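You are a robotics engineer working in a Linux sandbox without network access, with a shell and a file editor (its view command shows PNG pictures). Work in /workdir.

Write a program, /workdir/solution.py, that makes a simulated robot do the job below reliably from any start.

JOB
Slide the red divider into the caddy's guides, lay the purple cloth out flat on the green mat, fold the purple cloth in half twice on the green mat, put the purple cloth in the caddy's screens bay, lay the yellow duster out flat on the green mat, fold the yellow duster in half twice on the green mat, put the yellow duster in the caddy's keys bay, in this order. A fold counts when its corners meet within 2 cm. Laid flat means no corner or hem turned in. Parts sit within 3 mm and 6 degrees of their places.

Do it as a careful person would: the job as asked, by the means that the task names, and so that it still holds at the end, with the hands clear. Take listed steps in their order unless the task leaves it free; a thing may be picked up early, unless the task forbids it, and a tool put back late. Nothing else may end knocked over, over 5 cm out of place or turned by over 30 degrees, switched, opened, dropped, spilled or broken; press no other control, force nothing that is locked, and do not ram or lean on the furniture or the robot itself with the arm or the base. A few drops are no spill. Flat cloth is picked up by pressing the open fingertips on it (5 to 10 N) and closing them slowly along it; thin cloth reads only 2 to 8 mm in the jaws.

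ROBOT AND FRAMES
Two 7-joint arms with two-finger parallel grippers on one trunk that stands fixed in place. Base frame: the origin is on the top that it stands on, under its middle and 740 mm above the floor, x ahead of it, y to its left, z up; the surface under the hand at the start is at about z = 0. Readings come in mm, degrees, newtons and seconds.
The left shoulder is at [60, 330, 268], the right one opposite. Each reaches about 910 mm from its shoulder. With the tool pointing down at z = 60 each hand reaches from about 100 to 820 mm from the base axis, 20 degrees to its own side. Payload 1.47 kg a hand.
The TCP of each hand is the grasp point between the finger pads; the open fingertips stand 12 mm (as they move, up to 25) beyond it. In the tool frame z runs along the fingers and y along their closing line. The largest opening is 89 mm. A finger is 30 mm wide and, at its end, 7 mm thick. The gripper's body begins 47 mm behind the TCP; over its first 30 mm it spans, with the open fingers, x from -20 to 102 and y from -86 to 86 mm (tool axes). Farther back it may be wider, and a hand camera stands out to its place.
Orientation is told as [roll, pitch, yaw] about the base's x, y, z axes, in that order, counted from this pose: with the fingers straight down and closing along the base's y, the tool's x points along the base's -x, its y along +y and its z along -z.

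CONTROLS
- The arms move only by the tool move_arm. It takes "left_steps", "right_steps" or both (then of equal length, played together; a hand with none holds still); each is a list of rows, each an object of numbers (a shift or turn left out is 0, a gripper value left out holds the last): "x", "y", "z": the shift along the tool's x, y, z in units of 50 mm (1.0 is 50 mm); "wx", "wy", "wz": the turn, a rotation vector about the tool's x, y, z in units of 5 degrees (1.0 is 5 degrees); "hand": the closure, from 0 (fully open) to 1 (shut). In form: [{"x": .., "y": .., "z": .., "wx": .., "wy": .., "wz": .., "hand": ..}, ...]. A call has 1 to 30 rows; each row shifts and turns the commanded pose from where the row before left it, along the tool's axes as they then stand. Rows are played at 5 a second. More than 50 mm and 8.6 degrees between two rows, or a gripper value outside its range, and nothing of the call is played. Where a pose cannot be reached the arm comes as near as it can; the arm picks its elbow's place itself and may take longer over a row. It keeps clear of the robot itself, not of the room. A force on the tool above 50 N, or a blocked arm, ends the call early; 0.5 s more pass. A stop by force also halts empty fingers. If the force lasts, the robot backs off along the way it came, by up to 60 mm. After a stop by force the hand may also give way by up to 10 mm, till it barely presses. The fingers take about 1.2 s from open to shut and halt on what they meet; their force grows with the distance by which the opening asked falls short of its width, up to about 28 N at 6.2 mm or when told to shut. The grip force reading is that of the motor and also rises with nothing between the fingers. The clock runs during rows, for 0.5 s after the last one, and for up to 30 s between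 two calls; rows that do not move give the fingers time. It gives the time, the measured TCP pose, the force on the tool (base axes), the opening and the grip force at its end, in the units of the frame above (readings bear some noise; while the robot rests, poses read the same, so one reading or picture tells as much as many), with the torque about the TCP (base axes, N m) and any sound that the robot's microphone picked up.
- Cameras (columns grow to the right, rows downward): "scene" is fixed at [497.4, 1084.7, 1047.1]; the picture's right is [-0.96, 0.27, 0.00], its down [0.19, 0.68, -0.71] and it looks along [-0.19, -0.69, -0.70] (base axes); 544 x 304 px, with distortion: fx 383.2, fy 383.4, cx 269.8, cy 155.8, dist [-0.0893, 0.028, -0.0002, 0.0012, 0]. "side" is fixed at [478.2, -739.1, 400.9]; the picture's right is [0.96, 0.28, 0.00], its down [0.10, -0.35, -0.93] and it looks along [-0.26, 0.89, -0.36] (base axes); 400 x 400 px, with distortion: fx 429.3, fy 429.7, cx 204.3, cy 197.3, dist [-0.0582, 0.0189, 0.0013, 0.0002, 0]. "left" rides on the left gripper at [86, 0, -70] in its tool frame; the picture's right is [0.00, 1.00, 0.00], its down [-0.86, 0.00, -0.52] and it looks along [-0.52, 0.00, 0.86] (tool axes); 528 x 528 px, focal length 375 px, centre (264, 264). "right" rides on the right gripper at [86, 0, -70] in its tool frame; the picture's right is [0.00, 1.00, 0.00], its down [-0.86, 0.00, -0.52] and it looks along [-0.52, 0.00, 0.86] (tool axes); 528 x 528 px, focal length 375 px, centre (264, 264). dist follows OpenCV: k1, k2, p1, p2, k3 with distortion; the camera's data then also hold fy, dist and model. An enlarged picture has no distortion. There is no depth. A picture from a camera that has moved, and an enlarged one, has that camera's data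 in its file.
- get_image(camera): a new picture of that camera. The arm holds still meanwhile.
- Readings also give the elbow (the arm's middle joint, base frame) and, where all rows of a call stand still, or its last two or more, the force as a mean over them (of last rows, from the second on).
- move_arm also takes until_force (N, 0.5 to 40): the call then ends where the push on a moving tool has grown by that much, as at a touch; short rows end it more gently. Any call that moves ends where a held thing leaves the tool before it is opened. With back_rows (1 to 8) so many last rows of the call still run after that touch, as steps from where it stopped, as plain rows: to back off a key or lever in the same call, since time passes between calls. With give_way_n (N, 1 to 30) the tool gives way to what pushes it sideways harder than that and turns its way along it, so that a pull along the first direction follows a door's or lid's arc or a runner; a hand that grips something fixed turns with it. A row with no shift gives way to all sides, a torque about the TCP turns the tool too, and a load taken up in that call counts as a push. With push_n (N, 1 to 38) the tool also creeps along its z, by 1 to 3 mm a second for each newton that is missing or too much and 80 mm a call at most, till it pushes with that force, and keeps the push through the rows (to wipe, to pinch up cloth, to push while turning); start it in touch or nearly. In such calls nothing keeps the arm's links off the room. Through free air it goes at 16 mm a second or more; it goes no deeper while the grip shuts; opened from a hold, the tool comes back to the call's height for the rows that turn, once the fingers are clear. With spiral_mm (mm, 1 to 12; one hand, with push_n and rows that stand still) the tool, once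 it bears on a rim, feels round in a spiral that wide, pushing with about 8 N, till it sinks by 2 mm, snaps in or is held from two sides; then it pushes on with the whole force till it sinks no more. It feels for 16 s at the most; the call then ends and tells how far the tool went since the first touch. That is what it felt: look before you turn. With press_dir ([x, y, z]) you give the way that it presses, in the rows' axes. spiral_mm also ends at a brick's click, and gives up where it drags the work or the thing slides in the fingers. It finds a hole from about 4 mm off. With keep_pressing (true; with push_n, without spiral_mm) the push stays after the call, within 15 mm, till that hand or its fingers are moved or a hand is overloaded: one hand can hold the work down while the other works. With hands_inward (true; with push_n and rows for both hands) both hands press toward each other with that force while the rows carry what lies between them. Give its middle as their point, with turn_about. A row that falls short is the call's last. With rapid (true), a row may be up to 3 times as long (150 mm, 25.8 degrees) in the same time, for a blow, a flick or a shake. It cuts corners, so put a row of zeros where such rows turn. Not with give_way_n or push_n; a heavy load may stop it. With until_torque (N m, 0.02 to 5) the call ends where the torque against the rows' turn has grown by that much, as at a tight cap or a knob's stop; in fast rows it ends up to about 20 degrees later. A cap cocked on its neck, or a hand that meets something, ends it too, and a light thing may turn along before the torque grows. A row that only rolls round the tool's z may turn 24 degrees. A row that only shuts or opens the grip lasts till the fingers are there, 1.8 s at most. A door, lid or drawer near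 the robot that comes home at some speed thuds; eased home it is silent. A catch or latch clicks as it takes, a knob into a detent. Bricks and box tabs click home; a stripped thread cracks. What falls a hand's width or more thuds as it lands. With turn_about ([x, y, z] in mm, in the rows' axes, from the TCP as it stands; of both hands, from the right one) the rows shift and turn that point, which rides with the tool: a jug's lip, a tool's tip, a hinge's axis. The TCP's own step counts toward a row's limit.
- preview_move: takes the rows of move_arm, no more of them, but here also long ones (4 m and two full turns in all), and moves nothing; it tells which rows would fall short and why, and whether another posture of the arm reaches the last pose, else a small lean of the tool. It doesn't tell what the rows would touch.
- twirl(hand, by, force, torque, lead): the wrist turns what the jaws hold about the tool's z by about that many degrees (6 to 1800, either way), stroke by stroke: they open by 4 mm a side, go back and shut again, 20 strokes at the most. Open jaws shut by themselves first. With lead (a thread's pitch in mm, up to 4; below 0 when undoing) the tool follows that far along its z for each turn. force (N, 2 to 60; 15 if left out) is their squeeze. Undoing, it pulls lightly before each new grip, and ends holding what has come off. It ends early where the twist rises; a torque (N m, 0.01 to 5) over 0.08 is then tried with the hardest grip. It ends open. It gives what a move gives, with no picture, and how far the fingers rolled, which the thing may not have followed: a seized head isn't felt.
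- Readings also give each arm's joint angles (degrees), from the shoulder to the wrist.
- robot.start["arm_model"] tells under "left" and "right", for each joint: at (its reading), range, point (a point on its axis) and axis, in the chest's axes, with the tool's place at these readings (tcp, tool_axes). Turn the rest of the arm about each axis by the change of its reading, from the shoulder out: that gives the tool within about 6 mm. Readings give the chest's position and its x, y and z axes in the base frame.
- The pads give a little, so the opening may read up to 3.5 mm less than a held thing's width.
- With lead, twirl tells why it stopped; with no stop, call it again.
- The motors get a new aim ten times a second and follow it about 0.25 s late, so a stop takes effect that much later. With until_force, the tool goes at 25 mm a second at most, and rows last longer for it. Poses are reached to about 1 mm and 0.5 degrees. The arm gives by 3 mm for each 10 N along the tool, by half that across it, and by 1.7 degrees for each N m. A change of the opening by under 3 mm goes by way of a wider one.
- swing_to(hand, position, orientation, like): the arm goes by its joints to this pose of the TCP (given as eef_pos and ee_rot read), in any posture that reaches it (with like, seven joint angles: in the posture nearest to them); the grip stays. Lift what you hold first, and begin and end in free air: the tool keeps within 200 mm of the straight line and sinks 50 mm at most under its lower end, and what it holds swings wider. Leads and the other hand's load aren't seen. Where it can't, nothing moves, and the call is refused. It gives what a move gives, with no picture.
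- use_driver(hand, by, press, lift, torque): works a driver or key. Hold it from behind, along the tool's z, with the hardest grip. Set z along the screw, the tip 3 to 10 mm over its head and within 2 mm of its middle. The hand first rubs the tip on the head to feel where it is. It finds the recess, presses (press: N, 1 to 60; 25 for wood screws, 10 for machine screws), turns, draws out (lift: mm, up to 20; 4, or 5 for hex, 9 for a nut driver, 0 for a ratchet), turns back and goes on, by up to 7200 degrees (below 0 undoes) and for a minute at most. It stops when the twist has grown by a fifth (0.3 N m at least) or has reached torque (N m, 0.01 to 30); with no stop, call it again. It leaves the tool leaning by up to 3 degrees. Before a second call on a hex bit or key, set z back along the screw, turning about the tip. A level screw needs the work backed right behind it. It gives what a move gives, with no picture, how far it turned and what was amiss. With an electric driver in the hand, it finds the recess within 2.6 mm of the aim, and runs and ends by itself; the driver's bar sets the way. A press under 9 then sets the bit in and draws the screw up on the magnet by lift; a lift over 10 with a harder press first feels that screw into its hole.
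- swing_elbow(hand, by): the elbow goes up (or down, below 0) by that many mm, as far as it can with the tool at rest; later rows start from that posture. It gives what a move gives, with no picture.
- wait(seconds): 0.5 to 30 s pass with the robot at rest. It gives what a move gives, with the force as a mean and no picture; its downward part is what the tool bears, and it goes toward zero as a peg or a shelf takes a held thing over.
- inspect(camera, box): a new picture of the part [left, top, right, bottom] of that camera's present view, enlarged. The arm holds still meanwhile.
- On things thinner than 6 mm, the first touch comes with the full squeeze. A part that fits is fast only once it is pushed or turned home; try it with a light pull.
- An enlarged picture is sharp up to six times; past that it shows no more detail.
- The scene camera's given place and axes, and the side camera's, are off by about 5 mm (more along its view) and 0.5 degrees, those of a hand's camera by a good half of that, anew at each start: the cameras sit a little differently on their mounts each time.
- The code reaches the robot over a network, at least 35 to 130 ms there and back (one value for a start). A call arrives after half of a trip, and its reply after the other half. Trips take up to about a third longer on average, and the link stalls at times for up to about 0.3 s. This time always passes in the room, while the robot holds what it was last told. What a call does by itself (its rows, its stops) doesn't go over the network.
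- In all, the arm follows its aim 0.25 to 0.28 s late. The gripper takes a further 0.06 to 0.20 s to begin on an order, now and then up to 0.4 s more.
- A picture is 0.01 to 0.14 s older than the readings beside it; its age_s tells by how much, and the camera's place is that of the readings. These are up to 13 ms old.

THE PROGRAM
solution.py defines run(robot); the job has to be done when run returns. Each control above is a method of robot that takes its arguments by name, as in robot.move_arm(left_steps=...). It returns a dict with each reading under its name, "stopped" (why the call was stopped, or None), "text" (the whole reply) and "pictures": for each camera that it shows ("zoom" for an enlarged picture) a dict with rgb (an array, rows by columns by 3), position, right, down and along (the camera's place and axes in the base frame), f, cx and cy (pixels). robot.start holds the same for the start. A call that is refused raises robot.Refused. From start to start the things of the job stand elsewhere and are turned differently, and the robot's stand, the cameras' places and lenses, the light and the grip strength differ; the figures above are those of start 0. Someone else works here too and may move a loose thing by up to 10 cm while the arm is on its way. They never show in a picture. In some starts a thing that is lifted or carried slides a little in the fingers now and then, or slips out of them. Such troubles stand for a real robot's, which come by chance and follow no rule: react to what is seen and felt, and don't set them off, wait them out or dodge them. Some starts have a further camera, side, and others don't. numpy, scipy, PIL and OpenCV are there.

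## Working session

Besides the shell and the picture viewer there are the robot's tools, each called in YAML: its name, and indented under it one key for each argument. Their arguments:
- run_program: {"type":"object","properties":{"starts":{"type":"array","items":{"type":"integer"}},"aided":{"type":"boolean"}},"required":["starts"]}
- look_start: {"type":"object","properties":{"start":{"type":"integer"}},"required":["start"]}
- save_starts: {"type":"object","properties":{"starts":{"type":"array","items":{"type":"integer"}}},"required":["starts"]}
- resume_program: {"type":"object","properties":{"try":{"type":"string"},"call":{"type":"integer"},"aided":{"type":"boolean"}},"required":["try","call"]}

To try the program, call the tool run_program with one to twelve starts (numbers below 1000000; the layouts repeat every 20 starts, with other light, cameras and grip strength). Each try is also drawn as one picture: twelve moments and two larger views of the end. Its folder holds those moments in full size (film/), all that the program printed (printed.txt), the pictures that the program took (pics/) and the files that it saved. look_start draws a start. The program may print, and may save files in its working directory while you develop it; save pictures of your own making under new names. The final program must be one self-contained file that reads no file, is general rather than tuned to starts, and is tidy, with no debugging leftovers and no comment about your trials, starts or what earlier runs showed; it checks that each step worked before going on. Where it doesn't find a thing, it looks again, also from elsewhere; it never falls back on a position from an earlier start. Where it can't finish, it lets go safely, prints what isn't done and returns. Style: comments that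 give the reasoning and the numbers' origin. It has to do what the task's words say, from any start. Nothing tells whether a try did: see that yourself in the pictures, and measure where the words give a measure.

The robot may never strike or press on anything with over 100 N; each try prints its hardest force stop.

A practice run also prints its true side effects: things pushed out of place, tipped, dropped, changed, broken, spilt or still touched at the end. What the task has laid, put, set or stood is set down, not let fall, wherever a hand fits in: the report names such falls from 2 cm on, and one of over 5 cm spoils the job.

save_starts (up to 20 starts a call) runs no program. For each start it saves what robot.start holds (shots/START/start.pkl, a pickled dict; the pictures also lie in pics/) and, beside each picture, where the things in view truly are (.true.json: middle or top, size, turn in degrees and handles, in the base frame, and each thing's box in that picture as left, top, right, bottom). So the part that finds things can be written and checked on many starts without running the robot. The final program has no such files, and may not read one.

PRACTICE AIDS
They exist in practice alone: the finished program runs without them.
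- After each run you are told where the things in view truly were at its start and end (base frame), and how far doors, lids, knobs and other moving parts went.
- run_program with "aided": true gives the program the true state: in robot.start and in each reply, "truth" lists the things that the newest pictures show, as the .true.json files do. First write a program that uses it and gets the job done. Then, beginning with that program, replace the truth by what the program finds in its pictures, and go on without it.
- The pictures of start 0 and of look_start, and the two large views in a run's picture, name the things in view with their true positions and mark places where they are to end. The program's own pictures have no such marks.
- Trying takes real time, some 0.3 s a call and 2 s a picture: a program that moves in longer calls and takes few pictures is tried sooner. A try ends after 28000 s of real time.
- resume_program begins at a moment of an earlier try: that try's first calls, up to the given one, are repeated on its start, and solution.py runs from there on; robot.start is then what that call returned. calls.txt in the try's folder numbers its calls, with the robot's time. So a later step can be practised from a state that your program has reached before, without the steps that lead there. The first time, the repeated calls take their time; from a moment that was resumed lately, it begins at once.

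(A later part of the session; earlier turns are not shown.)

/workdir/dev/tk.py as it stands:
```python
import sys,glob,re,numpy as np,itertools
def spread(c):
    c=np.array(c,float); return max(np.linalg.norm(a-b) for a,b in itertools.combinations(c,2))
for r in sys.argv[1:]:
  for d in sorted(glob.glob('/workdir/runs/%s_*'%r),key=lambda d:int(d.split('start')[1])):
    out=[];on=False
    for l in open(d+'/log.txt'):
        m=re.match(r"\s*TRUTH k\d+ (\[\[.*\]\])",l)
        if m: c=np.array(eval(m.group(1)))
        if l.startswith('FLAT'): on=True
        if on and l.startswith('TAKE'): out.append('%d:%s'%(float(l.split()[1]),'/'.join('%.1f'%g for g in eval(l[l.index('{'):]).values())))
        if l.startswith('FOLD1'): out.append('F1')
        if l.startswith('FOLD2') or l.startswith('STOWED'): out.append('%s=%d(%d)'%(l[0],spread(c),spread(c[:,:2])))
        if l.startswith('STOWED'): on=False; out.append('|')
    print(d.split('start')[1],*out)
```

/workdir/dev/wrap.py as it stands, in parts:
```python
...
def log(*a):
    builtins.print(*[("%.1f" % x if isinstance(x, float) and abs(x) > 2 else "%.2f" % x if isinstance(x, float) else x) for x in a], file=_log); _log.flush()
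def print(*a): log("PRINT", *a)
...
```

```bash
cd /workdir && cat src/p2.py src/p4.py src/p7.py
```

```text
# ------------------------------------------------------------------- cameras

# Each colour as a score that is positive on it, from r = (R - G) / sum and
# b = (B - G) / sum with the table balanced to grey.  The limits lie half way
# between the table (0, 0) or the mat (-0.15, -0.05) and purple (0.06, 0.19),
# yellow (0.08, -0.24) or red (0.33, 0); second terms shut out wood and blue.
COLOURS = {
    "green": lambda r, b: np.minimum(-r - 0.07, 0.04 - b),
    "purple": lambda r, b: np.minimum(b + 0.3 * r - 0.08, r + 0.09),
    "yellow": lambda r, b: np.minimum(-b - 0.14, -b - 1.7 * r),
    "red": lambda r, b: r - 0.12 - np.abs(b),
}


class Picture:
    """A picture with its camera; mount corrects the camera's place and axes."""

    def __init__(self, raw, mount=np.zeros(6), white=None):
        self.raw = raw
        rgb = cv2.GaussianBlur(raw["rgb"].astype(np.float32), (0, 0), 0.7)
        if white is None:
            pale = (rgb.min(2) > 0.7 * rgb.max(2)) & (rgb.min(2) > 60)
            white = np.median(rgb[pale], 0) if pale.any() else np.ones(3)
        self.white = white
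        self.rgb = (rgb * white.mean() / white).astype(np.float32)
        self.centre = np.array([raw["cx"], raw["cy"]])
        self.remount(mount)

    def remount(self, mount):
        axes = np.array([self.raw[name] for name in ("right", "down", "along")]).T
        self.place = self.raw["position"] + axes @ mount[:3]
        self.axes = axes @ turned(mount[3:])

    def pixels(self, points):
        local = (points - self.place) @ self.axes
        return self.centre + self.raw["f"] * local[..., :2] / np.maximum(local[..., 2:], 1)

    def rays(self, pixels):
        return (pixels - self.centre) / self.raw["f"] @ self.axes.T[:2] + self.axes[:, 2]

    def on_level(self, pixels, z):
        rays = self.rays(pixels)
        return self.place[:2] + rays[..., :2] * (z - self.place[2]) / np.minimum(rays[..., 2:], -1e-3)

    def margin(self, pixels):
        """How many pixels from the picture's border."""
        return np.minimum(pixels, self.rgb.shape[1::-1] - pixels).min(-1)

    def plan(self, rect, z, scale):
        """A level rectangle's brightness, with scale pixels a mm, and each pixel's place."""
        u, v = ((np.arange(n) - (n - 1) / 2) / scale for n in np.round(rect.size * scale).astype(int))
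        places = rect.middle + np.dstack(np.meshgrid(u, v)) @ rect.axes
        pixels = self.pixels(np.dstack([places, np.full(places.shape[:2], z)])) - 0.5
        return cv2.remap(self.rgb.mean(2), pixels.astype(np.float32), None, cv2.INTER_LINEAR), places

    def score(self, colour):
        red, green, blue = cv2.split(self.rgb)
        total = red + green + blue + 20  # 20 keeps the grain of dark parts colourless
        return COLOURS[colour]((red - green) / total, (blue - green) / total)

    def blobs(self, colour, z, least):
        """Outlines, in fractions of pixels, of the patches of over least mm2, largest first."""
        score = self.score(colour)
        slope = np.dstack(np.gradient(score)[::-1])
        mask = cv2.morphologyEx((score > 0).astype(np.uint8), cv2.MORPH_CLOSE, np.ones((3, 3)))
        found = []
        for contour in cv2.findContours(mask, cv2.RETR_EXTERNAL, cv2.CHAIN_APPROX_NONE)[0]:
            u, v = contour[:, 0].T
            to_edge = -slope[v, u] * (score[v, u] / ((slope[v, u] ** 2).sum(1) + 1e-9))[:, None]
            pixels = contour[:, 0] + 0.5 + np.clip(to_edge, -1, 1)
            places = self.on_level(pixels, z)
            if WORKPLACE.outside(places.mean(0)) < 0 and area(places) > least:
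                found.append(pixels)
        return sorted(found, key=area, reverse=True)


class Eyes:
    """The two hand cameras."""

    def __init__(self, robot, arms):
        self.robot, self.arms = robot, arms
        self.mount = {hand: np.zeros(6) for hand in HANDS}
        self.white = dict.fromkeys(HANDS)

    def snap(self, hand, point=None, width=None):
        """A picture from where the hand is, enlarged to that width round a point if one is given."""
        if point is None:
            raw = self.robot.get_image(camera=hand)["pictures"][hand]
        else:
            whole = self.robot.start["pictures"][hand]
            whole = FIRST_PICS[hand]  # DEV
            size = len(whole["rgb"])
            place, axes = self.arms.frame(hand)
            x, y, z = (point - place) @ axes - CAMERA_IN_TOOL
            scale = whole["f"] / (0.86 * z - 0.52 * x)  # 0.86, 0.52: the camera's tilt on the hand
            half = np.clip(scale * width / 2, size / 12, size / 2)
            middle = np.clip(size / 2 + scale * np.array([y, -0.86 * x - 0.52 * z]), half, size - half)
            box = [int(v) for v in (*middle - half, *middle + half)]
            raw = self.robot.inspect(camera=hand, box=box)["pictures"]["zoom"]
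        keep(hand, raw, self)  # DEV
        return Picture(raw, self.mount[hand], self.white[hand])

    def go_to(self, hand, camera, yaw=None, pitch=19.0, gap=WIDE_OPEN):
        """Put the camera at a place.  At a pitch of 19 degrees the part of the
        picture that the fingers leave free is centred straight below it."""
        yaw = easy_yaw(hand, camera) if yaw is None else nearest(yaw, easy_yaw(hand, camera))
        lean = toward(yaw) * pitch
        self.arms.go({hand: Way(camera - tool_axes(yaw, lean) @ CAMERA_IN_TOOL, yaw, lean, gap)}, rest=2)

    def look(self, hand, *view, **options):
        self.go_to(hand, *view, **options)
        return self.snap(hand)

    def calibrate(self, hand, spot):
        """Find the camera's true mount, as that for which the mat's edges seen from
        four sides fall on one rectangle.  Returns the rectangle."""
        turns = np.array([120, 40, -40, -120])
        if self.arms.yaw(hand) < easy_yaw(hand, spot):
            turns = -turns
        pictures = [self.look(hand, at(spot, height), easy_yaw(hand, spot) + turn, pitch)
                    for turn, pitch, height in zip(turns, (14, 34, 30, 12), (370, 290, 400, 330))]
        self.white[hand] = np.median([p.white / p.white.mean() for p in pictures], 0)
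        pictures = [p for p in pictures if p.blobs("green", MAT_TOP, 30000)]
        if len(pictures) < 3:
            return None
        edges = [p.blobs("green", MAT_TOP, 30000)[0] for p in pictures]
        edges = [e[p.margin(e) > 4][::3] for p, e in zip(pictures, edges)]

        def places(mount):
            for picture in pictures:
                picture.remount(mount)
            return np.vstack([p.on_level(e, MAT_TOP) for p, e in zip(pictures, edges)])

        def misfit(x, used):
            # The mount is known to within about 3 mm and 0.3 degrees.
            expected = x[:6] / [3, 3, 3, 0.3, 0.3, 0.3]
            return np.r_[Rect(x[6:8], x[8], x[9:]).outside(places(x[:6])[used]), expected]

        mat = Rect.around(places(np.zeros(6)))
        x = np.r_[np.zeros(6), mat.middle, mat.angle, mat.size]
        for limit in (12, 4, 1.5):  # sheds the edges of whatever hides a part of the mat
            used = np.abs(misfit(x, slice(None))[:-6]) < limit
            x = least_squares(misfit, x, args=(used,)).x
        self.mount[hand] = x[:6]
        log("CALIB", hand, np.round(x, 2).tolist(), used.mean(), misfit(x, used).std())  # DEV
        return Rect(x[6:8], x[8], x[9:]) if used.mean() > 0.5 else None


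# ------------------------------------------------------------ seeing a cloth

# A place on a cloth's outline and the way into the cloth from there.
Edge = namedtuple("Edge", "place inward")


class Shape:
    """A cloth as seen from above."""

    def __init__(self, picture, pixels, z):
        self.picture, self.z = picture, z
        self.whole = picture.margin(pixels).min() > 2
        points = picture.on_level(pixels, z)
        if cv2.contourArea(points.astype(np.float32), True) < 0:
            points = points[::-1]
        points = gaussian_filter1d(points, 1.0, axis=0, mode="wrap")
        points = np.vstack([points, points[:1]])
        way = np.r_[0, np.cumsum(np.linalg.norm(np.diff(points, axis=0), axis=1))]
        # Anticlockwise, a point for each mm.
        self.outline = np.stack([np.interp(np.arange(way[-1]), way, c) for c in points.T], 1)
        self.middle = self.outline.mean(0)
        self.cover = area(self.outline) / CLOTH_SIDE ** 2
        self.corners = self.fit_corners()

    def fit_corners(self):
        """Where the lines through the middle parts of the four sides meet, anticlockwise."""
        corners = Rect.around(self.outline).corners
        for _ in range(2):
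            normals, offsets = [], []
            for a, b in zip(corners, np.roll(corners, -1, 0)):
                along, depth = ((self.outline - a) @ v / length(b - a) ** 2 for v in (b - a, perp(b - a)))
                side = self.outline[(np.abs(along - 0.5) < 0.36) & (depth < 0.2)]
                if len(side) < 20:
                    return corners
                line = cv2.fitLine(side.astype(np.float32), cv2.DIST_L1, 0, 0.01, 0.01)[:, 0]
                normals.append(perp(line[:2]))
                offsets.append(normals[-1] @ line[2:])
            if max(abs(normals[i - 1] @ normals[i]) for i in range(4)) > 0.4:
                return corners
            corners = np.array([np.linalg.solve([normals[i - 1], normals[i]], [offsets[i - 1], offsets[i]])
                                for i in range(4)], float)
        return corners

    def sides(self):
        """The lengths of the sides; side i runs from corner i to the next."""
        return np.linalg.norm(np.roll(self.corners, -1, 0) - self.corners, axis=1)

    def missing(self):
        """How far the cloth stays short of each corner."""
        return cKDTree(self.outline).query(self.corners)[0]

    def crooked(self):
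        """How far each hem strays from its line."""
        lines = np.linspace(self.corners, np.roll(self.corners, -1, 0), 41)[5:-5]
        return cKDTree(self.outline).query(lines)[0].max(0)

    def side_edge(self, i, share=0.5):
        """The point at that share of side i."""
        a, b = self.corners[i % 4], self.corners[(i + 1) % 4]
        return Edge(a + (b - a) * share, unit(perp(b - a)))

    def side_toward(self, direction):
        return int(np.argmax((self.corners + np.roll(self.corners, -1, 0)) @ direction))

    def point(self, index):
        return self.outline[np.mod(index, len(self.outline))]

    def index(self, place):
        return int(np.argmin(np.linalg.norm(self.outline - place, axis=1)))

    def turns(self, reach):
        """By how much the outline turns at each point, taken over that reach to either side."""
        a, b = self.outline - np.roll(self.outline, reach, 0), np.roll(self.outline, -reach, 0) - self.outline
        return np.degrees(np.arctan2(a[:, 0] * b[:, 1] - a[:, 1] * b[:, 0], (a * b).sum(1)))

    def tips(self):
        """The indices at which the outline turns by over 35 degrees."""
        turns = (self.turns(8) + self.turns(20)) / 2
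        return np.flatnonzero((turns == maximum_filter1d(turns, 31, mode="wrap")) & (turns > 35))

    def cornerlike(self, tip):
        """The cloth's own corners stand far out and are square at any reach (78 degrees, with blur)."""
        return length(self.point(tip) - self.middle) - sum(abs(self.turns(reach)[tip] - 78) for reach in (8, 16, 24))

    def hem(self, tip, way, inset):
        """The edge at that inset from a tip, going anticlockwise (way 1) or clockwise (-1)."""
        edge = self.point(tip + way * (max(6, inset - 16) + np.arange(32)))
        inward, middle = way * unit(perp(edge[-1] - edge[0])), self.point(tip + way * inset)
        return Edge(middle + inward * ((edge - middle) @ inward).min(), inward)

    def bulge(self, first, count):
        """How far a stretch of the outline strays from its chord."""
        points = self.point(first + np.sign(count) * np.arange(abs(count) + 1)) - self.point(first)
        return np.abs(points @ unit(perp(points[-1]))).max()

    def straight(self, tip, way):
        """How far the outline runs straight from a tip."""
        return next((count for count in range(20, 140, 4) if self.bulge(tip, way * count) > 7), 140) - 8

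    def bare_sides(self):
        """The stretches (flaw, first tip, last tip) that look like a whole side between square corners."""
        found = []
        for first, last in itertools.permutations(self.tips(), 2):
            chord, count = self.point(last) - self.point(first), (last - first) % len(self.outline)
            if abs(length(chord) - CLOTH_SIDE + 8) < 28 and count < 1.15 * CLOTH_SIDE:
                skew = max(abs((self.point(tip + way * reach) - self.point(tip)) @ unit(chord))
                           for tip, way in ((first, -1), (last, 1)) for reach in (20, 45))
                found.append((self.bulge(first, count) + skew + abs(length(chord) - CLOTH_SIDE + 4) / 2, first, last))
        log("BARE", [(round(f), self.point(a).round().tolist(), self.point(b).round().tolist()) for f, a, b in found])  # DEV
        return [side for side in found if side[0] < 42]


# -------------------------------------------------------------------- the job

def run(robot):
    bench = Bench(robot)
    steps = [("find the green mat", bench.find_mat),
             ("slide the red divider into the guides", lambda: Divider(bench).fit()),
             ("spread, fold and stow the purple cloth", lambda: Cloth(bench, "purple", "purple cloth").put_away(-1)),
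             ("spread, fold and stow the yellow duster", lambda: Cloth(bench, "yellow", "yellow duster").put_away(1))]
    try:
        while steps:
            steps[0][1]()
            log("DONE", steps[0][0])  # DEV
            del steps[0]
    except (Unfinished, robot.Refused) as reason:
        print(f"Not done: {'; '.join(name for name, _ in steps)} ({reason})")
    bench.park(*HANDS)
```

```bash
cd /workdir && sed -n 1,150p src/p5.py; cat dev/b5.py; cat dev/q.py; cat dev/build.sh; cat dev/t.sh; cat dev/mkres.sh
```

```text
# ------------------------------------------------------------- the workplace

class Bench:
    """What all steps share: the arms, the cameras and where the mat and caddy are."""

    def __init__(self, robot):
        self.arms = Arms(robot)
        self.eyes = Eyes(robot, self.arms)
        self.mat = self.caddy = self.stand = None

    def park(self, *hands):
        """Take hands up and to their own sides, out of the other's way and view."""
        paths = {}
        for hand in hands:
            now = self.arms.place(hand)
            spot = at(SHOULDER[hand] + (290, 190), 260)
            if length(now - spot) > 15:
                paths[hand] = [Way(z=max(now[2], 130)), Way(spot, easy_yaw(hand, spot), UPRIGHT)]
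        if paths:
            self.arms.go(paths)

    def scan(self, first, gap=WIDE_OPEN, hands=HANDS):
        """Pictures of the table: of one spot first, then of all of it, from two directions."""
        spots = [np.array([x, y], float) for x in (300, 460) for y in (-330, -90, 190, 480)]
        for turn in (0, 70):
            for spot in [first] + sorted(spots, key=lambda s: length(s - first)):
                hand = "left" if spot[1] > 90 else "right"
                if hand in hands:
                    self.park(OTHER[hand])
                    yield self.eyes.look(hand, at(spot, 430), easy_yaw(hand, spot) + turn, gap=gap)

    def sightings(self, colour, least, spot):
        """Places to look for a thing: where it is expected, then wherever a scan shows its colour."""
        yield spot
        for picture in self.scan(spot):
            for pixels in picture.blobs(colour, 15, least)[:1]:
                yield picture.on_level(pixels, 15).mean(0)

    @staticmethod
    def reaches(hand, spot):
        return NEAREST_REACH < length(spot - SHOULDER[hand]) < 700

    def hand_for(self, spot):
        """The hand to work at a spot, with the other one parked."""
        hand = "left" if spot[1] > 0 and (self.reaches("left", spot) or not self.reaches("right", spot)) else "right"
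        self.park(OTHER[hand])
        return hand

    def bay(self, end):
        """The half of the caddy at one end: -1 for SCREENS, 1 for KEYS."""
        return Rect(self.caddy.middle + end * CADDY_SIZE[0] / 4 * self.caddy.axes[0], self.caddy.angle, CADDY_SIZE / (2, 1))

    def room(self, spots):
        """How far spots are from the caddy's walls, the divider and the divider's stand."""
        walls = self.caddy.outside(spots)
        divider = self.caddy._replace(size=CADDY_SIZE * (0, 1)).outside(spots)
        return np.min([np.abs(walls), divider, self.stand.outside(spots)], 0)

    def free(self, spot):
        return self.room(spot) > 28

    def free_spot(self, shape):
        """Where to take a cloth whose edges are all too near to something."""
        spots = (shape.middle + np.linspace(0, 0.8, 5)[:, None, None] * (shape.outline[::10] - shape.middle)).reshape(-1, 2)
        spot = spots[np.argmax(self.room(spots))]
        if self.room(spot) < 40:
            raise Unfinished("there is no room for the fingers at the cloth")
        return Edge(spot + 14 * self.mat.axes[1], -self.mat.axes[1])

    def glimpse(self, colour, least, otherwise, hands=HANDS):
        """Where the pictures of the start show a colour within these hands' reach, as a first spot to look at."""
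        for camera in ("left", "right", "scene", "side"):
            if camera in self.arms.robot.start["pictures"]:
                picture = Picture(self.arms.robot.start["pictures"][camera])
                for pixels in picture.blobs(colour, 15, least):
                    spot = picture.on_level(pixels, 15).mean(0)
                    if any(length(spot - SHOULDER[hand]) < 650 for hand in hands):
                        return spot
        return np.array(otherwise, float)

    def find_mat(self):
        for picture in self.scan(self.glimpse("green", 60000, (350, 100))):
            for pixels in picture.blobs("green", MAT_TOP, 50000)[:1]:
                spot, seen = Rect.around(picture.on_level(pixels, MAT_TOP)).middle, []
                for hand in HANDS:
                    self.park(OTHER[hand])
                    seen.append(self.eyes.calibrate(hand, spot))
                if all(seen):
                    self.mat = Rect(seen[0].middle, nearest(seen[0].angle, 0, 90), seen[0].size)
                    return
        raise Unfinished("the green mat is not to be seen")

    def find_caddy(self, spot):
        """Find the empty caddy by its labels, then exactly by its guides.  The right hand keeps its grip."""
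        for picture in self.scan(spot, None, ["right"]):
            rough = caddy_by_labels(picture)
            if rough is None:
                continue
            self.eyes.go_to("right", at(rough.middle, 260), nearest(rough.angle, -150, 180), gap=None)
            ends = []
            for outward in (rough.angle + 90, rough.angle - 90):
                near = rough.middle + toward(outward) * GUIDE_SPAN / 2
                ends.append(guide_near(self.eyes.snap("right", at(near, GUIDE_TOP), 70), near, outward))
            if all(end is not None for end in ends) and abs(length(ends[0] - ends[1]) - GUIDE_SPAN) < 3:
                self.caddy = Rect(np.mean(ends, 0), heading(ends[0] - ends[1]) - 90, CADDY_SIZE)
                log("CADDY", self.caddy)  # DEV
                return True
        return False

    def track_caddy(self):
        """Find the caddy again by the divider in it, since a cloth may cover a label."""
        for picture in itertools.chain([self.eyes.snap("right")], self.scan(self.caddy.middle, None, ["right"])):
            for pixels in picture.blobs("red", 30, 600)[:1]:
                rough = Rect.around(picture.on_level(pixels, 30))
                pose = fit_divider([picture], [standing(self.caddy.middle, self.caddy.angle + 90),
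                                               standing(rough.middle, rough.angle)], (0, 1, 5))
                if pose:
                    self.caddy = Rect(pose[0][:2], nearest(heading(pose[1][:, 1]), self.caddy.angle, 180), CADDY_SIZE)
                    return True
        return False


# ---------------------------------------------------------------- the divider

class Divider:
    """Takes the divider by its tab and slides it into the guides."""

    HAND = "right"
    GRIP = 52.0  # TCP over the lower edge: the pads still cover the tab if it slides a little
    CARRY = CADDY_RIM + GRIP + 22  # clear of the rim even then

    def __init__(self, bench):
        self.bench, self.arms, self.eyes = bench, bench.arms, bench.eyes

    def find(self, spot):
        """The divider's pose from three views, and the first of them, which is from high above."""
        for place in self.bench.sightings("red", 600, spot):
            self.bench.park(OTHER[self.HAND])
            views = [self.eyes.look(self.HAND, at(place, 400))]
            for pixels in views[0].blobs("red", 30, 600)[:1]:
                rough = Rect.around(views[0].on_level(pixels, 30))
                yaw = nearest(rough.angle, easy_yaw(self.HAND, rough.middle), 180)
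                views += [self.eyes.look(self.HAND, at(rough.middle + rough.axes[1] * aside, 270), yaw)
                          for aside in (-70, 70)]
                guess = [standing(rough.middle, rough.angle)]
                pose = fit_divider(views, guess, (0, 1, 2, 4, 5)) or fit_divider(views, guess)
                tlog("red divider")  # DEV
                if pose:
                    return *pose, views[0]
        raise Unfinished("the red divider is not to be seen")
def dev_run(robot):
    n = layout(robot)
    B = Bench(robot); B.find_mat(); Divider(B).fit()
    for j, (colour, end) in enumerate((("purple", -1), ("yellow", 1))):
        k = n + 5 * j
        o = dict(turn=((70, 90, 105), (85, 100, 115))[j][k % 3], heap=(26., 21.)[(k // 3) % 2], taut=k % 2, flip=int(j and k % 4 < 3))
        OPT.update(o, tries=5); log("OPT", *o.values())
        Cloth(B, colour, colour).put_away(end); log("DONE")
def quick_bench(robot):
    B = Bench(robot); B.find_mat()
    B.caddy = Rect(np.array([330., -165]), 0., CADDY_SIZE); t = truth("divider stand")
    B.stand = Rect(np.array(t["centre"][:2]), t["yaw"], STAND_SIZE)
    return B
def nth():
    x = truth("divider stand")["centre"][0]
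    return int(np.argmin(np.abs(np.array([303, 203, 270, 307, 227, 286, 260, 314, 296, 292]) - x)))
def tcloth(C): return truth(C.colour + (" cloth" if C.colour == "purple" else " duster"))
#!/bin/bash
cd /workdir; cat src/p*.py dev/wrap.py dev/$1.py > solution.py; python3 -c "import ast;ast.parse(open('solution.py').read())"; date
python3 dev/lint.py
#!/bin/bash
# t.sh RUN lib 'call'
cd /workdir; (cat dev/$2.py; echo "def dev_run(robot): $3") > dev/d4.py; dev/mkres.sh $1 d4 | head -1
#!/bin/bash
# mkres.sh RUN body.py  -> solution.py with that run's calibration
cd /workdir
python3 - $1 > dev/dr.py <<'P'
import sys,re
t=open('/workdir/runs/'+sys.argv[1]+'/log.txt').read()
print("MOUNT =",{h:eval(l)[:6] for h,l in re.findall(r"CALIB (\w+) (\[.*?\])",t)})
P
cat dev/res.py dev/$2.py >> dev/dr.py; dev/build.sh dr
```

```bash
cd /workdir && python3 dev/tk.py 051; python3 dev/sum.py 051; ls dev; nproc
```

```text
8 32:2.0/2.0 F1 35:2.4 F=25(25) 23:2.6 S=31(31) | 32:1.7/2.0 F1 35:3.8 F=28(22) 23:3.0 S=43(38) |
9 32:1.9/2.4 F1 35:3.1 F=21(20) 23:1.9 S=39(32) | 32:2.3/2.0 F1 35:4.3 F=24(19) 23:2.8 S=33(33) |
10 32:2.0/2.1 F1 35:2.6 F=10(10) 23:2.9 S=12(12) | 32:2.1/2.1 F1 35:9.6 43:8.1 38:8.7 F=100(100) 23:3.7 S=207(207) |
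11 32:1.9/2.3 F1 35:4.9 F=15(15) 23:2.9 S=10(7) | 32:2.0/2.4 F1 35:3.5 F=28(28) 23:3.7 S=45(45) |
12 32:1.9/2.3 F1 35:4.3 F=24(23) 23:3.4 S=20(20) | 32:1.8/1.9 F1 35:8.6 43:2.5 F=30(30) 23:3.2 S=37(37) |
13 32:1.9/2.1 F1 35:4.5 F=11(7) 23:3.4 S=29(28) | 32:2.2/2.0 F1 35:2.4 F=47(47) 23:2.4 S=37(36) |
14 32:2.2/2.3 F1 35:3.0 F=29(29) 23:3.0 S=22(22) | 32:1.9/2.4 F1 35:2.2 F=18(7) 23:3.1 S=23(13) |
15 32:2.0/2.1 F1 35:3.4 F=35(33) 23:3.2 S=37(36) | 32:2.0/2.1 F1 35:3.3 F=25(18) 23:2.7 S=24(19) |
16 32:1.8/1.8 F1 35:3.0 F=14(13) 23:2.3 S=20(20) | 32:1.9/2.4 F1 35:3.8 F=5(4) 23:3.1 S=33(29) |
17
18 32:2.1/2.1 F1 35:3.9 F=10(10) 23:2.7 S=22(21) | 32:2.0/2.1 F1 35:4.0 F=29(28) 23:10.0 31:8.2 26:3.1 S=27(26) |
19 32:2.3/2.4 F1 35:3.9 F=14(12) 23:2.9 S=24(23) | 32:1.9/2.1 F1 35:3.5 F=13(12) 23:8.9 31:8.0 26:3.2 S=37(37) |
8 C s p 105 26.0 0 0 D S220 S225 FLAT !#81 F1:19 lack11 (33) i i i F2:25 (51) ST:31 | 100 26.0 1 1 D S321 part S192 S215 sm i i S208 i i i FLAT S211 F1:24 lack14 (42) i i i F2:28 f-0.5 (45) ST:43 | T1417
9 C s p 70 21.0 1 0 D S335 part S208 S214 S196 i i i FLAT S209 F1:11 lack14 (33) i i i F2:21 (44) ST:39 | 115 26.0 0 1 D S323 part S189 S218 sm i i S212 i i i sm i FLAT F1:15 lack18 (39) i i i F2:24 f-0.47 (47) ST:33 | T1776
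10 C s p 90 21.0 0 0 D S335 part D !#91 x x x D S326 part S177 S183 S204 i i i FLAT F1:1 lack13 (12) i i i F2:10 (31) ST:12 | 85 21.0 1 0 D S335 part S207 S216 FLAT S211 F1:23 lack49 (110) i i i F2:100 (194) ST:207 | T2019
11 C s p p p p 105 21.0 1 0 D S335 part S216 S223 sm i i i i FLAT S209 F1:7 lack21 (18) i i i F2:15 (23) ST:10 | 100 21.0 0 1 D S324 part S211 S207 sm i i i i !#253 S187 i i !#267 i sm i i i FLAT F1:19 lack17 (31) i i i F2:28 f-0.55 (43) ST:45 | T1882
12 C s p p p 70 26.0 0 0 D S206 S217 sm i S207 i i i sm FLAT F1:22 lack12 (29) i i i F2:24 (44) ST:20 | 115 21.0 1 1 D S322 part S187 S212 sm i i i S185 i i i sm i FLAT S210 F1:15 lack22 (34) i i i F2:30 f0.39 (44) ST:37 | T1824
13 C s p p p p 90 26.0 1 0 D S335 part !#97 S206 S220 FLAT S211 F1:3 lack14 (35) i i i F2:11 (59) ST:29 | 85 26.0 0 1 D S320 part S185 S200 S212 i i i S177 i i i FLAT F1:34 lack23 (44) i i i F2:47 f-0.52 (39) f-0.62 (38) f-0.47 (39) ST:37 | T1856
14 C s p 105 26.0 0 0 D S335 part S219 S225 FLAT F1:15 lack15 (27) i i i F2:29 (37) ST:22 | 100 26.0 1 0 D S335 part !#203 S198 S213 sm i S197 i i i FLAT S213 F1:19 lack17 (29) i i i F2:18 (44) ST:23 | T1736
15 C s p 70 21.0 1 0 D x S335 part S218 S225 FLAT S207 F1:17 lack7 (29) i i i F2:35 (49) ST:37 | 115 26.0 0 1 D S325 part S192 S209 S199 i i i sm i FLAT F1:16 lack14 (41) i i i F2:25 f-0.35 (38) ST:24 | T1716
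16 C s p p p p 90 21.0 0 0 D S335 part S212 S220 S199 i i i FLAT F1:14 lack11 (15) i i i F2:14 (34) ST:20 | 85 21.0 1 1 D S322 part S197 S216 S219 i i i S209 i i i sm i FLAT S211 F1:4 lack14 (17) i i i F2:5 f-0.08 (25) ST:33 | T2095
17 C s p p p 105 21.0 1 0 D x S335 part S208 S220 S195 i i !#135 i sm i S205 i i i sm i i i EXC T804
18 C s p 70 26.0 0 0 D S218 S227 FLAT F1:7 lack12 (21) i i i F2:10 (39) ST:22 | 115 21.0 1 0 D S319 part S193 S217 sm i i i i S201 i i i sm i FLAT S210 F1:21 lack14 (32) i i i F2:29 (41) ST:27 | T1721
19 C s p 90 26.0 1 0 D S335 part S220 S226 FLAT !#100 S209 F1:4 lack18 (17) i i i F2:14 (50) ST:24 | 85 26.0 0 1 D S320 part S204 S216 S213 i i i S211 i i i FLAT F1:10 lack14 (28) i i i F2:13 f-0.31 (33) ST:37 | T1890
at.py
b5.py
b6.py
base.py
build.sh
cj.py
clamp.py
corners.py
cr.py
cs.py
d1.py
d2.py
d3.py
d4.py
d5.py
d6.py
dr.py
e1.py
e2.py
e3.py
e4.py
e5.py
e6.py
e7.py
e8.py
ed.py
injaw.py
jaws.py
kp.py
l.py
last.sh
lint.py
mkres.sh
mont.py
off.py
pics.py
q.py
rel.py
res.py
show.sh
st.py
stages.py
sum.py
t.sh
takes.py
tk.py
unf.py
view.py
wrap.py
2
```

```bash
cd /workdir && cat dev/wrap.py | head -80; cat dev/st.py; cat dev/res.py; cat dev/cs.py; grep -n "HANG" -B6 -A12 runs/051_start13/log.txt | cut -c1-420 | head -60
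```

```text
# ---- DEV wrapper
import time, pickle, builtins
np.set_printoptions(precision=1, suppress=True, linewidth=220)
_log = open("log.txt", "w"); _T0 = time.time(); _n = [0]; LAST = {}; CALLS = [0]
FIRST_PICS = {}
def log(*a):
    builtins.print(*[("%.1f" % x if isinstance(x, float) and abs(x) > 2 else "%.2f" % x if isinstance(x, float) else x) for x in a], file=_log); _log.flush()
def print(*a): log("PRINT", *a)
def log_move(A, steps, goals, options):
    r = A.reply
    log("  mv#%d" % CALLS[0], len(next(iter(steps.values()))), "t=%.1f T=%d" % (r["t"], time.time() - _T0), *["%s %s e%s F%s o%s" % (h[0], A.measured(h), A.measured(h)[:3] - goals[h][:3], np.array(r.get(h + "_mean force", r[h + "_contact_force"])), r[h + "_opening"]) for h in goals], options or "", ("STOP " + r["stopped"][:150]) if r["stopped"] else "", ("SHORT " + r["text"][:400].replace("\n", " | ") + str([r[h + "_joint angles"] for h in goals])) if not options and max(length(A.measured(h)[:3] - goals[h][:3]) for h in goals) > 12 else "", *[(k, v) for k, v in r.items() if "short" in k or "sound" in k or "heard" in k])
def keep(hand, raw, eyes):
    pickle.dump(dict(hand=hand, raw=raw, mount=eyes.mount[hand], white=eyes.white[hand], truth=LAST.get("truth"), frame=eyes.arms.frame(hand)), open("k%03d.pkl" % CALLS[0], "wb"))
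def truth(name):
    return LAST.get("all", {}).get(name)
def tlog(name):
    t = next((x for x in LAST.get("truth") or [] if x["name"].startswith(name)), None)
    if t and "own_corners" in t: log("   TRUTH k%03d" % CALLS[0], np.array(t["own_corners"]).astype(int).tolist(), "open", t["lies_open"], "top", t["top_z"])
    elif t: log("   TRUTH k%03d" % CALLS[0], t["centre"], t["yaw"], t.get("tilt"))
    return t
class Proxy:
    def __init__(self, robot):
        self._r = robot; self.start = dict(robot.start); self.Refused = robot.Refused; self._note(robot.start)
        self.start["pictures"] = dict(self.start["pictures"])
        self.resumed = robot.start.get("t", 1) > 0
        if "t" not in self.start: self.start = dict(robot.wait(seconds=0.5), pictures={})
        for h in HANDS:
            if h not in self.start["pictures"]: self.start["pictures"][h] = self.get_image(camera=h)["pictures"][h]
            FIRST_PICS[h] = self.start["pictures"][h]
    def _note(self, r):
        if r.get("truth") and r.get("pictures"):
            LAST["truth"] = r["truth"]; LAST.setdefault("all", {}).update({x["name"]: x for x in r["truth"]})
    def __getattr__(self, name):
        def call(**kw):
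            r = getattr(self._r, name)(**kw); CALLS[0] += 1; self._note(r); return r
        return call
LAYOUT = [[342.8, 519.5],[428.2, 476.9],[342.8, 509.7],[392.3, 506.8],[375.0, 519.6],[385.7, 511.6],[422.2, 481.9],[372.7, 483.8],[454.0, 471.3],[418.1, 439.2],[309.3, 476.6],[396.0, 482.5],[354.7, 452.3],[372.1, 516.8],[299.9, 387.1],[368.6, 491.9],[364.2, 527.2],[388.9, 509.4],[394.5, 505.0],[387.1, 510.8]]
def layout(robot):
    return int(np.argmin(np.linalg.norm(np.array(LAYOUT) - robot.start["left_eef_pos"][:2], axis=1)))
job = run
def run(robot):
    import traceback
    try: dev_run(Proxy(robot))
    except Exception: log("EXC", traceback.format_exc())
    log("END real", time.time() - _T0)
def try_stow(robot, side, share, bite, force, lead, lean_end=0.0, tilt=2.0, colour="purple"):
    B = resumed(robot, 0, 0); A = B.arms; h = "right"; C = Cloth(B, colour, colour); end = -1
    p = C.find(np.array([355., 255]), 4); log("FOLD2")
    B.park("left"); OPT["tilt"] = tilt
    e = p.side_edge(p.side_toward(np.array(side, float)), share)
    bay = B.bay(end); way = -C.left
    turn = nearest(heading(way) - heading(-e.inward), 10)
    yaw = jaws_along(e.inward, easy_yaw(h, p.middle) - turn / 2 + (40 if abs(turn) < 30 else 0))
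    C.take({h: (e, yaw)}, bite, force, lead)
    B.eyes.snap(h, A.place(h) - (0, 0, 20), 150); tlog(colour); log("JAWS")
    start = A.place(h)[:2]
    A.go({h: [fingertips(start + e.inward * s, z, yaw) for s, z in ((10, 50), (45, 95), (80, 170))]}, step=20)
    yaw += turn
    A.go({h: fingertips(bay.middle - way * 115, 170, yaw)}, step=30, rest=2)
    B.eyes.look("left", np.array([430., 80, 200]), heading([190, 130]) - 180, -35); tlog(colour); log("HANG")
    B.park("left")
    C.lower({h: [fingertips(bay.middle + way * s, z, yaw, way * lean_end * min(1, i / 3)) for i, (s, z) in enumerate(C.STOWING)]}, 12)
    C.let_go(h)
    C.find(bay.middle, 4); log("STOWED")
def resumed(robot, run, k):
    d = {}
    import glob
    B = Bench(robot); B.mat = Rect(np.array([320., 190]), 0., np.array([336., 336]))
    B.caddy = Rect(np.array([330., -165]), 0., CADDY_SIZE); B.stand = Rect(np.array([270., -27]), 0., np.array([120., 44]))
    for h in HANDS: B.eyes.mount[h] = np.array(MOUNT[h])
    return B
# cs.py RUN MARKS: truth corners before each mark
import sys,glob,re
for d in sorted(glob.glob('/workdir/runs/%s_*'%sys.argv[1]),key=lambda d:int(d.split('start')[1])):
    out=''
    for l in open(d+'/log.txt'):
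        m=re.match(r"\s*TRUTH (k\d+) (\[\[.*\]\])",l)
        if m: k,c=m.group(1),eval(m.group(2))
        m=re.search(r"missing \[(.*?)\]",l)
        if m: ms=[round(float(x)) for x in m.group(1).split()]
        if l.startswith('OPT'): out+='\n'+d.split('start')[1]+' '
        if re.match(sys.argv[2],l): out+=l.split()[0]+' '+' '.join('%d,%d,%d'%tuple(x) for x in c)+(' m%d'%max(ms) if l.startswith('FLAT') else '')+' | '
    print(out[1:])
195-  mv#159 3 t=331.9 T=690 r [387.  216.4  37.1   0.4   0.   -1.7] e[ 0.5 -1.1 -3.7] F[-1.   0.5  0.5] o3.4   
196-TAKE 23.0 {'right': 3.4}
197-  mv#160 10 t=334.8 T=703 r [385.2 292.8 186.8   0.3  -0.2   0.1] e[-1.  -3.6 -8.2] F[-0.4 -0.7  0.1] o3.4   
198-  mv#161 15 t=338.6 T=720 r [241.  -50.9 194.7  -0.1   0.3  -0. ] e[ 0.9 -0.9 -0.3] F[-0.1 -0.8  0.1] o3.4   
199-  divider fit [0.69, 0.69] [ 331.1 -165.6    4. ] [ 0.   0.  90.5]
200-   TRUTH k162 [[183, -60, 54], [185, -54, 56], [177, -11, 87], [176, -62, 61]] open 0.08 top 188.0
201:HANG
202-  mv#163 23 t=344.8 T=751 r [ 240.9 -205.3   39.8   -0.1    0.3   -0. ] e[-0.2 -1.   0.8] F[ 1.2 -0.8  0.2] o3.4   
203-  mv#164 5 t=346.8 T=759 r [ 240.3 -205.6  111.2   -0.1    0.2   -0.1] e[-0.8 -1.3  1.2] F[-0.3  0.  -0.4] o15.5   
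204-  mv#165 25 t=352.4 T=764 r [ 183.9 -166.9  336.8 -179.7  -18.7   -0.1] e[ 1.4 -0.5  1. ] F[-0.1 -0.3 -0. ] o88.3   
205-   TRUTH k166 [[187, -87, 5], [198, -94, 7], [174, -110, 13], [184, -94, 5]] open 0.27 top 24.0
206-SHAPE k166 cover 0.27 corners [[175, -221], [300, -225], [311, -99], [171, -87]] sides [125.2 126.8 140.6 134.2] missing [ 3.4  0.5  1.1 14.6] crooked [1.7 0.5 0.6 5.5]
207-STOWED -10.9
208-DONE
209-OPT 85 26.0 0 1
210-  mv#167 6 t=354.5 T=767 r [ 348.9 -139.4  259.6 -146.5    0.4    0.1] e[-1.1  0.6 -0.4] F[-0.5  0.4  0.4] o88.3   
211-  mv#168 7 t=356.5 T=768 l [ 401.3  494.1  336.2 -180.   -19.2    0.1] e[ 0.2 -1.6  0.4] F[-0.1  0.1  0.3] o88.7   
212-   TRUTH k169 [[497, 484, 1], [463, 382, 1], [393, 466, 38], [493, 584, 1]] open 0.28 top 60.0
213-SHAPE k169 cover 0.28 corners [[389, 553], [428, 388], [514, 409], [490, 607]] sides [169.6  88.8 199.4 114.4] missing [28.1 19.  15.6  1.3] crooked [16.   9.7 15.8 20.9]
--
400-  mv#311 22 t=710.5 T=1719 r [ 424.  -278.9  194.5 -179.2   -0.2   -0. ] e[ 2.   0.9 -0.5] F[ 0.2 -0.4 -0. ] o2.4   
401-  divider fit [-0.52, -0.52] [ 328.9 -164.9    4. ] [ 0.   0.  91.1]
402-  mv#313 7 t=712.7 T=1731 r [ 280.5 -197.   336.8 -148.4  -16.2  -10.1] e[-0.5 -1.1  1. ] F[-0.9  0.1  0.3] o2.4   
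403-  mv#315 4 t=714.2 T=1738 r [ 258.8 -132.3  336.5 -134.7  -13.3  -13.8] e[ 0.2 -0.9  0.7] F[-0.1  0.7 -0.2] o2.4   
404-  divider fit [0.76, 0.56] [ 329.9 -176.5    4. ] [ 0.   0.  91.4]
405-   TRUTH k316 [[217, -155, 209], [251, -137, 199], [225, -146, 210], [217, -143, 206]] open 0.09 top 327.0
406:HANG
407-  mv#317 11 t=717.2 T=1752 r [ 422.9 -290.8  195.  -178.3   -0.1   -0.2] e[ 0.2 -1.5  0. ] F[ 0.4 -0.  -0.5] o2.4   
408-  divider fit [-0.62, -0.62] [ 328.9 -165.     4. ] [ 0.   0.  90.8]
409-  mv#319 7 t=719.4 T=1763 r [ 279.9 -207.   335.6 -150.2  -16.6   -9.4] e[ 0.8 -1.5 -0.2] F[-0.9  0.1 -0.1] o2.4   
410-  mv#321 5 t=721.1 T=1772 r [ 258.2 -131.4  336.  -134.9  -13.3  -13.7] e[-0.4 -0.   0.2] F[-0.3  0.8 -0.2] o2.4   
411-  divider fit [0.9, 0.62] [ 330.3 -167.1    4. ] [ 0.   0.  90.9]
412-   TRUTH k322 [[217, -156, 208], [250, -140, 198], [225, -148, 210], [217, -145, 206]] open 0.09 top 326.0
413:HANG
414-  mv#323 11 t=724.1 T=1786 r [ 422.6 -280.5  195.4 -178.8   -0.1   -0.1] e[0.6 0.1 0.4] F[ 0.3 -0.4 -0.3] o2.4   
415-  divider fit [-0.47, -0.47] [ 328.8 -164.9    4. ] [ 0.   0.  90.8]
416-  mv#325 7 t=726.2 T=1794 r [ 279.3 -197.6  335.8 -148.9  -16.2  -10.1] e[-0.8 -0.3 -0. ] F[-0.7  0.1 -0. ] o2.4   
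417-  mv#327 4 t=727.7 T=1801 r [ 257.9 -131.3  336.7 -134.7  -13.7  -13.7] e[-0.7  0.1  0.9] F[ 0.1  0.7 -0.1] o2.4   
418-  divider fit [0.81, 0.77] [ 330.  -173.1    4. ] [ 0.   0.  91.2]
419-   TRUTH k328 [[216, -157, 210], [249, -139, 199], [224, -148, 211], [217, -144, 207]] open 0.09 top 328.0
420:HANG
421-  mv#329 30 t=734.5 T=1833 r [ 420.9 -229.   121.  -179.    -0.2   -0. ] e[  1.5 -95.9  82. ] F[ 0.5  0.3 -0.5] o2.4   SHORT t: 734.5 | left_eef_pos: [350.7, 519.3, 261.1] | left_ee_rot: [0.1, 0.3, -147.2] | left_contact_force: [-0.6, -0.7, 0.0] | left_ft_torque: [-0.01, -0.01, 0.02] | left_opening: 88.6 | left_grip_force: 0.0 | left_joint angles: [-79.8, -33.6, 38.3, 135.1, 21.2, 73.4, -19.9] | left_elbow: [67.6
422-  mv#330 13 t=737.8 T=1847 r [ 418.9 -131.3   40.7 -178.9   -0.1   -0.3] e[-0.5  1.8  1.7] F[0.2 0.7 1.3] o2.4   
423-  mv#331 5 t=739.9 T=1854 r [ 419.2 -131.9  112.  -179.    -0.2   -0.4] e[-0.2  1.2  2. ] F[-0.1  0.4  1.3] o14.3   
424-  mv#332 8 t=742.0 T=1855 r [ 361.1 -170.6  336.6 -179.6  -19.1   -0.3] e[-0.4  0.6  0.8] F[-0.2 -0.3  0.1] o89.1   
425-   TRUTH k333 [[334, -206, 8], [370, -202, 17], [349, -207, 5], [350, -197, 5]] open 0.24 top 49.0
426-SHAPE k333 cover 0.24 corners [[358, -93], [323, -223], [453, -258], [488, -127]] sides [135.1 133.9 135.1 133.9] missing [ 6.5 13.3 38.6  8.5] crooked [ 6.4 32.5 24.   4.6]
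427-STOWED -2.8
428-DONE
429-END real 1856.7
```

```bash
cd /workdir && cat > dev/ly.py <<'E'
# ly.py RUN...: corners by layer (L1 bottom .. L4 top) relative to L1/L2 mean: (x, y, z) at F1, PEEK2, F2, ST
import sys,glob,re,numpy as np
for run in sys.argv[1:]:
  for d in sorted(glob.glob('/workdir/runs/%s_*'%run),key=lambda d:int(d.split('start')[1])):
    rows=[];order=None;out='';c=None
    for l in open(d+'/log.txt'):
        m=re.match(r"\s*TRUTH (k\d+) (\[\[.*\]\])",l)
        if m: c=np.array(eval(m.group(2)))
        if l.startswith('FLAT'):
            if out: rows.append(out)
            r=c[:,:2]-c[:,:2].mean(0)
            order=[int(np.argmax(r@v)) for v in ((1,1),(-1,1),(-1,-1),(1,-1))]; out=d.split('/')[-1][:3]+'.'+d.split('start')[1]+' '
        elif order and l.startswith('FOLD1'):
            p=c[order]; out+='F1 '+' '.join('%d,%d,%d'%(*(p[a]-p[b])[:2],p[a][2]) for a,b in ((1,0),(2,3)))+' | '
        elif order and re.match('FOLD2|STOWED',l):
            p=c[order]; p=p-np.r_[p[0,:2],0]; out+=l[:1]+' '+' '.join('%d,%d,%d'%tuple(x) for x in p[1:])+' | '
    if out: rows.append(out)
    print('\n'.join(rows))
E
python3 dev/ly.py 049 051
```

```text
051.8 F1 -1,19,3 1,15,11 | F 1,25,3 -19,9,4 -19,16,9 | S 26,18,5 6,-4,8 5,0,13 | 
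051.8 F1 3,5,3 16,8,19 | F 3,9,3 14,-5,7 -7,-11,20 | S -26,-5,9 5,17,16 -26,23,5 | 
051.9 F1 4,-2,5 5,2,20 | F 7,19,3 3,15,4 1,1,13 | S 26,19,25 26,19,28 8,2,13 | 
051.9 F1 0,2,11 11,6,16 | F 2,5,4 8,8,5 0,-10,19 | S -14,11,8 -3,10,7 -7,33,5 | 
051.10 F1 -1,-1,3 -1,1,8 | F -1,3,3 3,10,3 2,6,7 | S 5,7,5 3,10,10 -1,-2,11 | 
051.10 F1 13,8,18 -21,10,6 | F 17,15,8 97,26,7 31,-27,18 | S 69,188,1 93,186,1 47,27,18 | 
051.11 F1 0,7,3 -2,3,15 | F 1,10,3 3,15,5 3,11,8 | S -1,6,5 -3,7,8 -2,6,13 | 
051.11 F1 5,-4,14 11,-2,19 | F 2,0,5 28,5,9 5,0,18 | S 6,-1,7 24,3,8 -6,37,5 | 
051.12 F1 1,0,6 14,6,20 | F 1,1,6 22,5,9 -1,1,17 | S 3,9,8 16,12,9 6,-1,22 | 
051.12 F1 5,-5,10 9,0,15 | F 2,-4,4 22,6,13 -4,-9,17 | S 3,5,9 37,5,6 5,20,5 | 
051.13 F1 1,2,3 1,0,14 | F 1,4,3 2,4,4 -2,-2,12 | S 3,7,5 14,0,7 -10,-16,13 | 
051.13 F1 17,-30,3 1,15,5 | F 25,-24,3 11,11,8 6,19,9 | S 36,4,17 15,-1,5 16,9,5 | 
051.14 F1 0,-6,3 8,-8,4 | F -1,-4,3 23,13,7 5,1,7 | S -7,-4,5 6,4,13 -12,-10,11 | 
051.14 F1 2,-2,14 10,8,18 | F 3,3,4 5,5,4 4,-2,21 | S -1,1,8 2,3,9 -1,-10,26 | 
051.15 F1 0,-14,4 -9,-15,12 | F 0,-8,4 8,1,12 -16,-23,3 | S -4,-10,6 4,-10,15 -20,-31,5 | 
051.15 F1 1,5,3 6,9,16 | F 1,9,3 4,6,4 -4,-9,21 | S -9,-9,5 10,-9,5 -3,6,5 | 
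051.16 F1 1,4,7 2,3,20 | F 1,3,5 9,10,9 5,1,11 | S -1,5,9 6,6,13 -4,-12,17 | 
051.16 F1 3,-3,5 -1,2,11 | F 1,-4,4 0,-3,8 -1,-3,8 | S 14,7,13 0,29,5 0,25,5 | 

051.18 F1 1,1,3 3,5,14 | F 2,2,3 8,4,6 2,-4,9 | S 0,1,5 21,2,12 8,-12,12 | 
051.18 F1 5,-12,17 13,1,20 | F 3,-7,10 28,3,10 2,-7,19 | S 5,-2,15 26,3,14 7,-5,25 | 
051.19 F1 -1,-4,3 0,-4,12 | F 0,-2,3 4,10,9 1,-1,9 | S 1,3,5 -3,3,16 -12,-17,12 | 
051.19 F1 2,-10,6 4,-3,8 | F 1,-8,4 8,2,10 4,-3,14 | S 12,24,8 19,-13,5 12,19,5 | 
```

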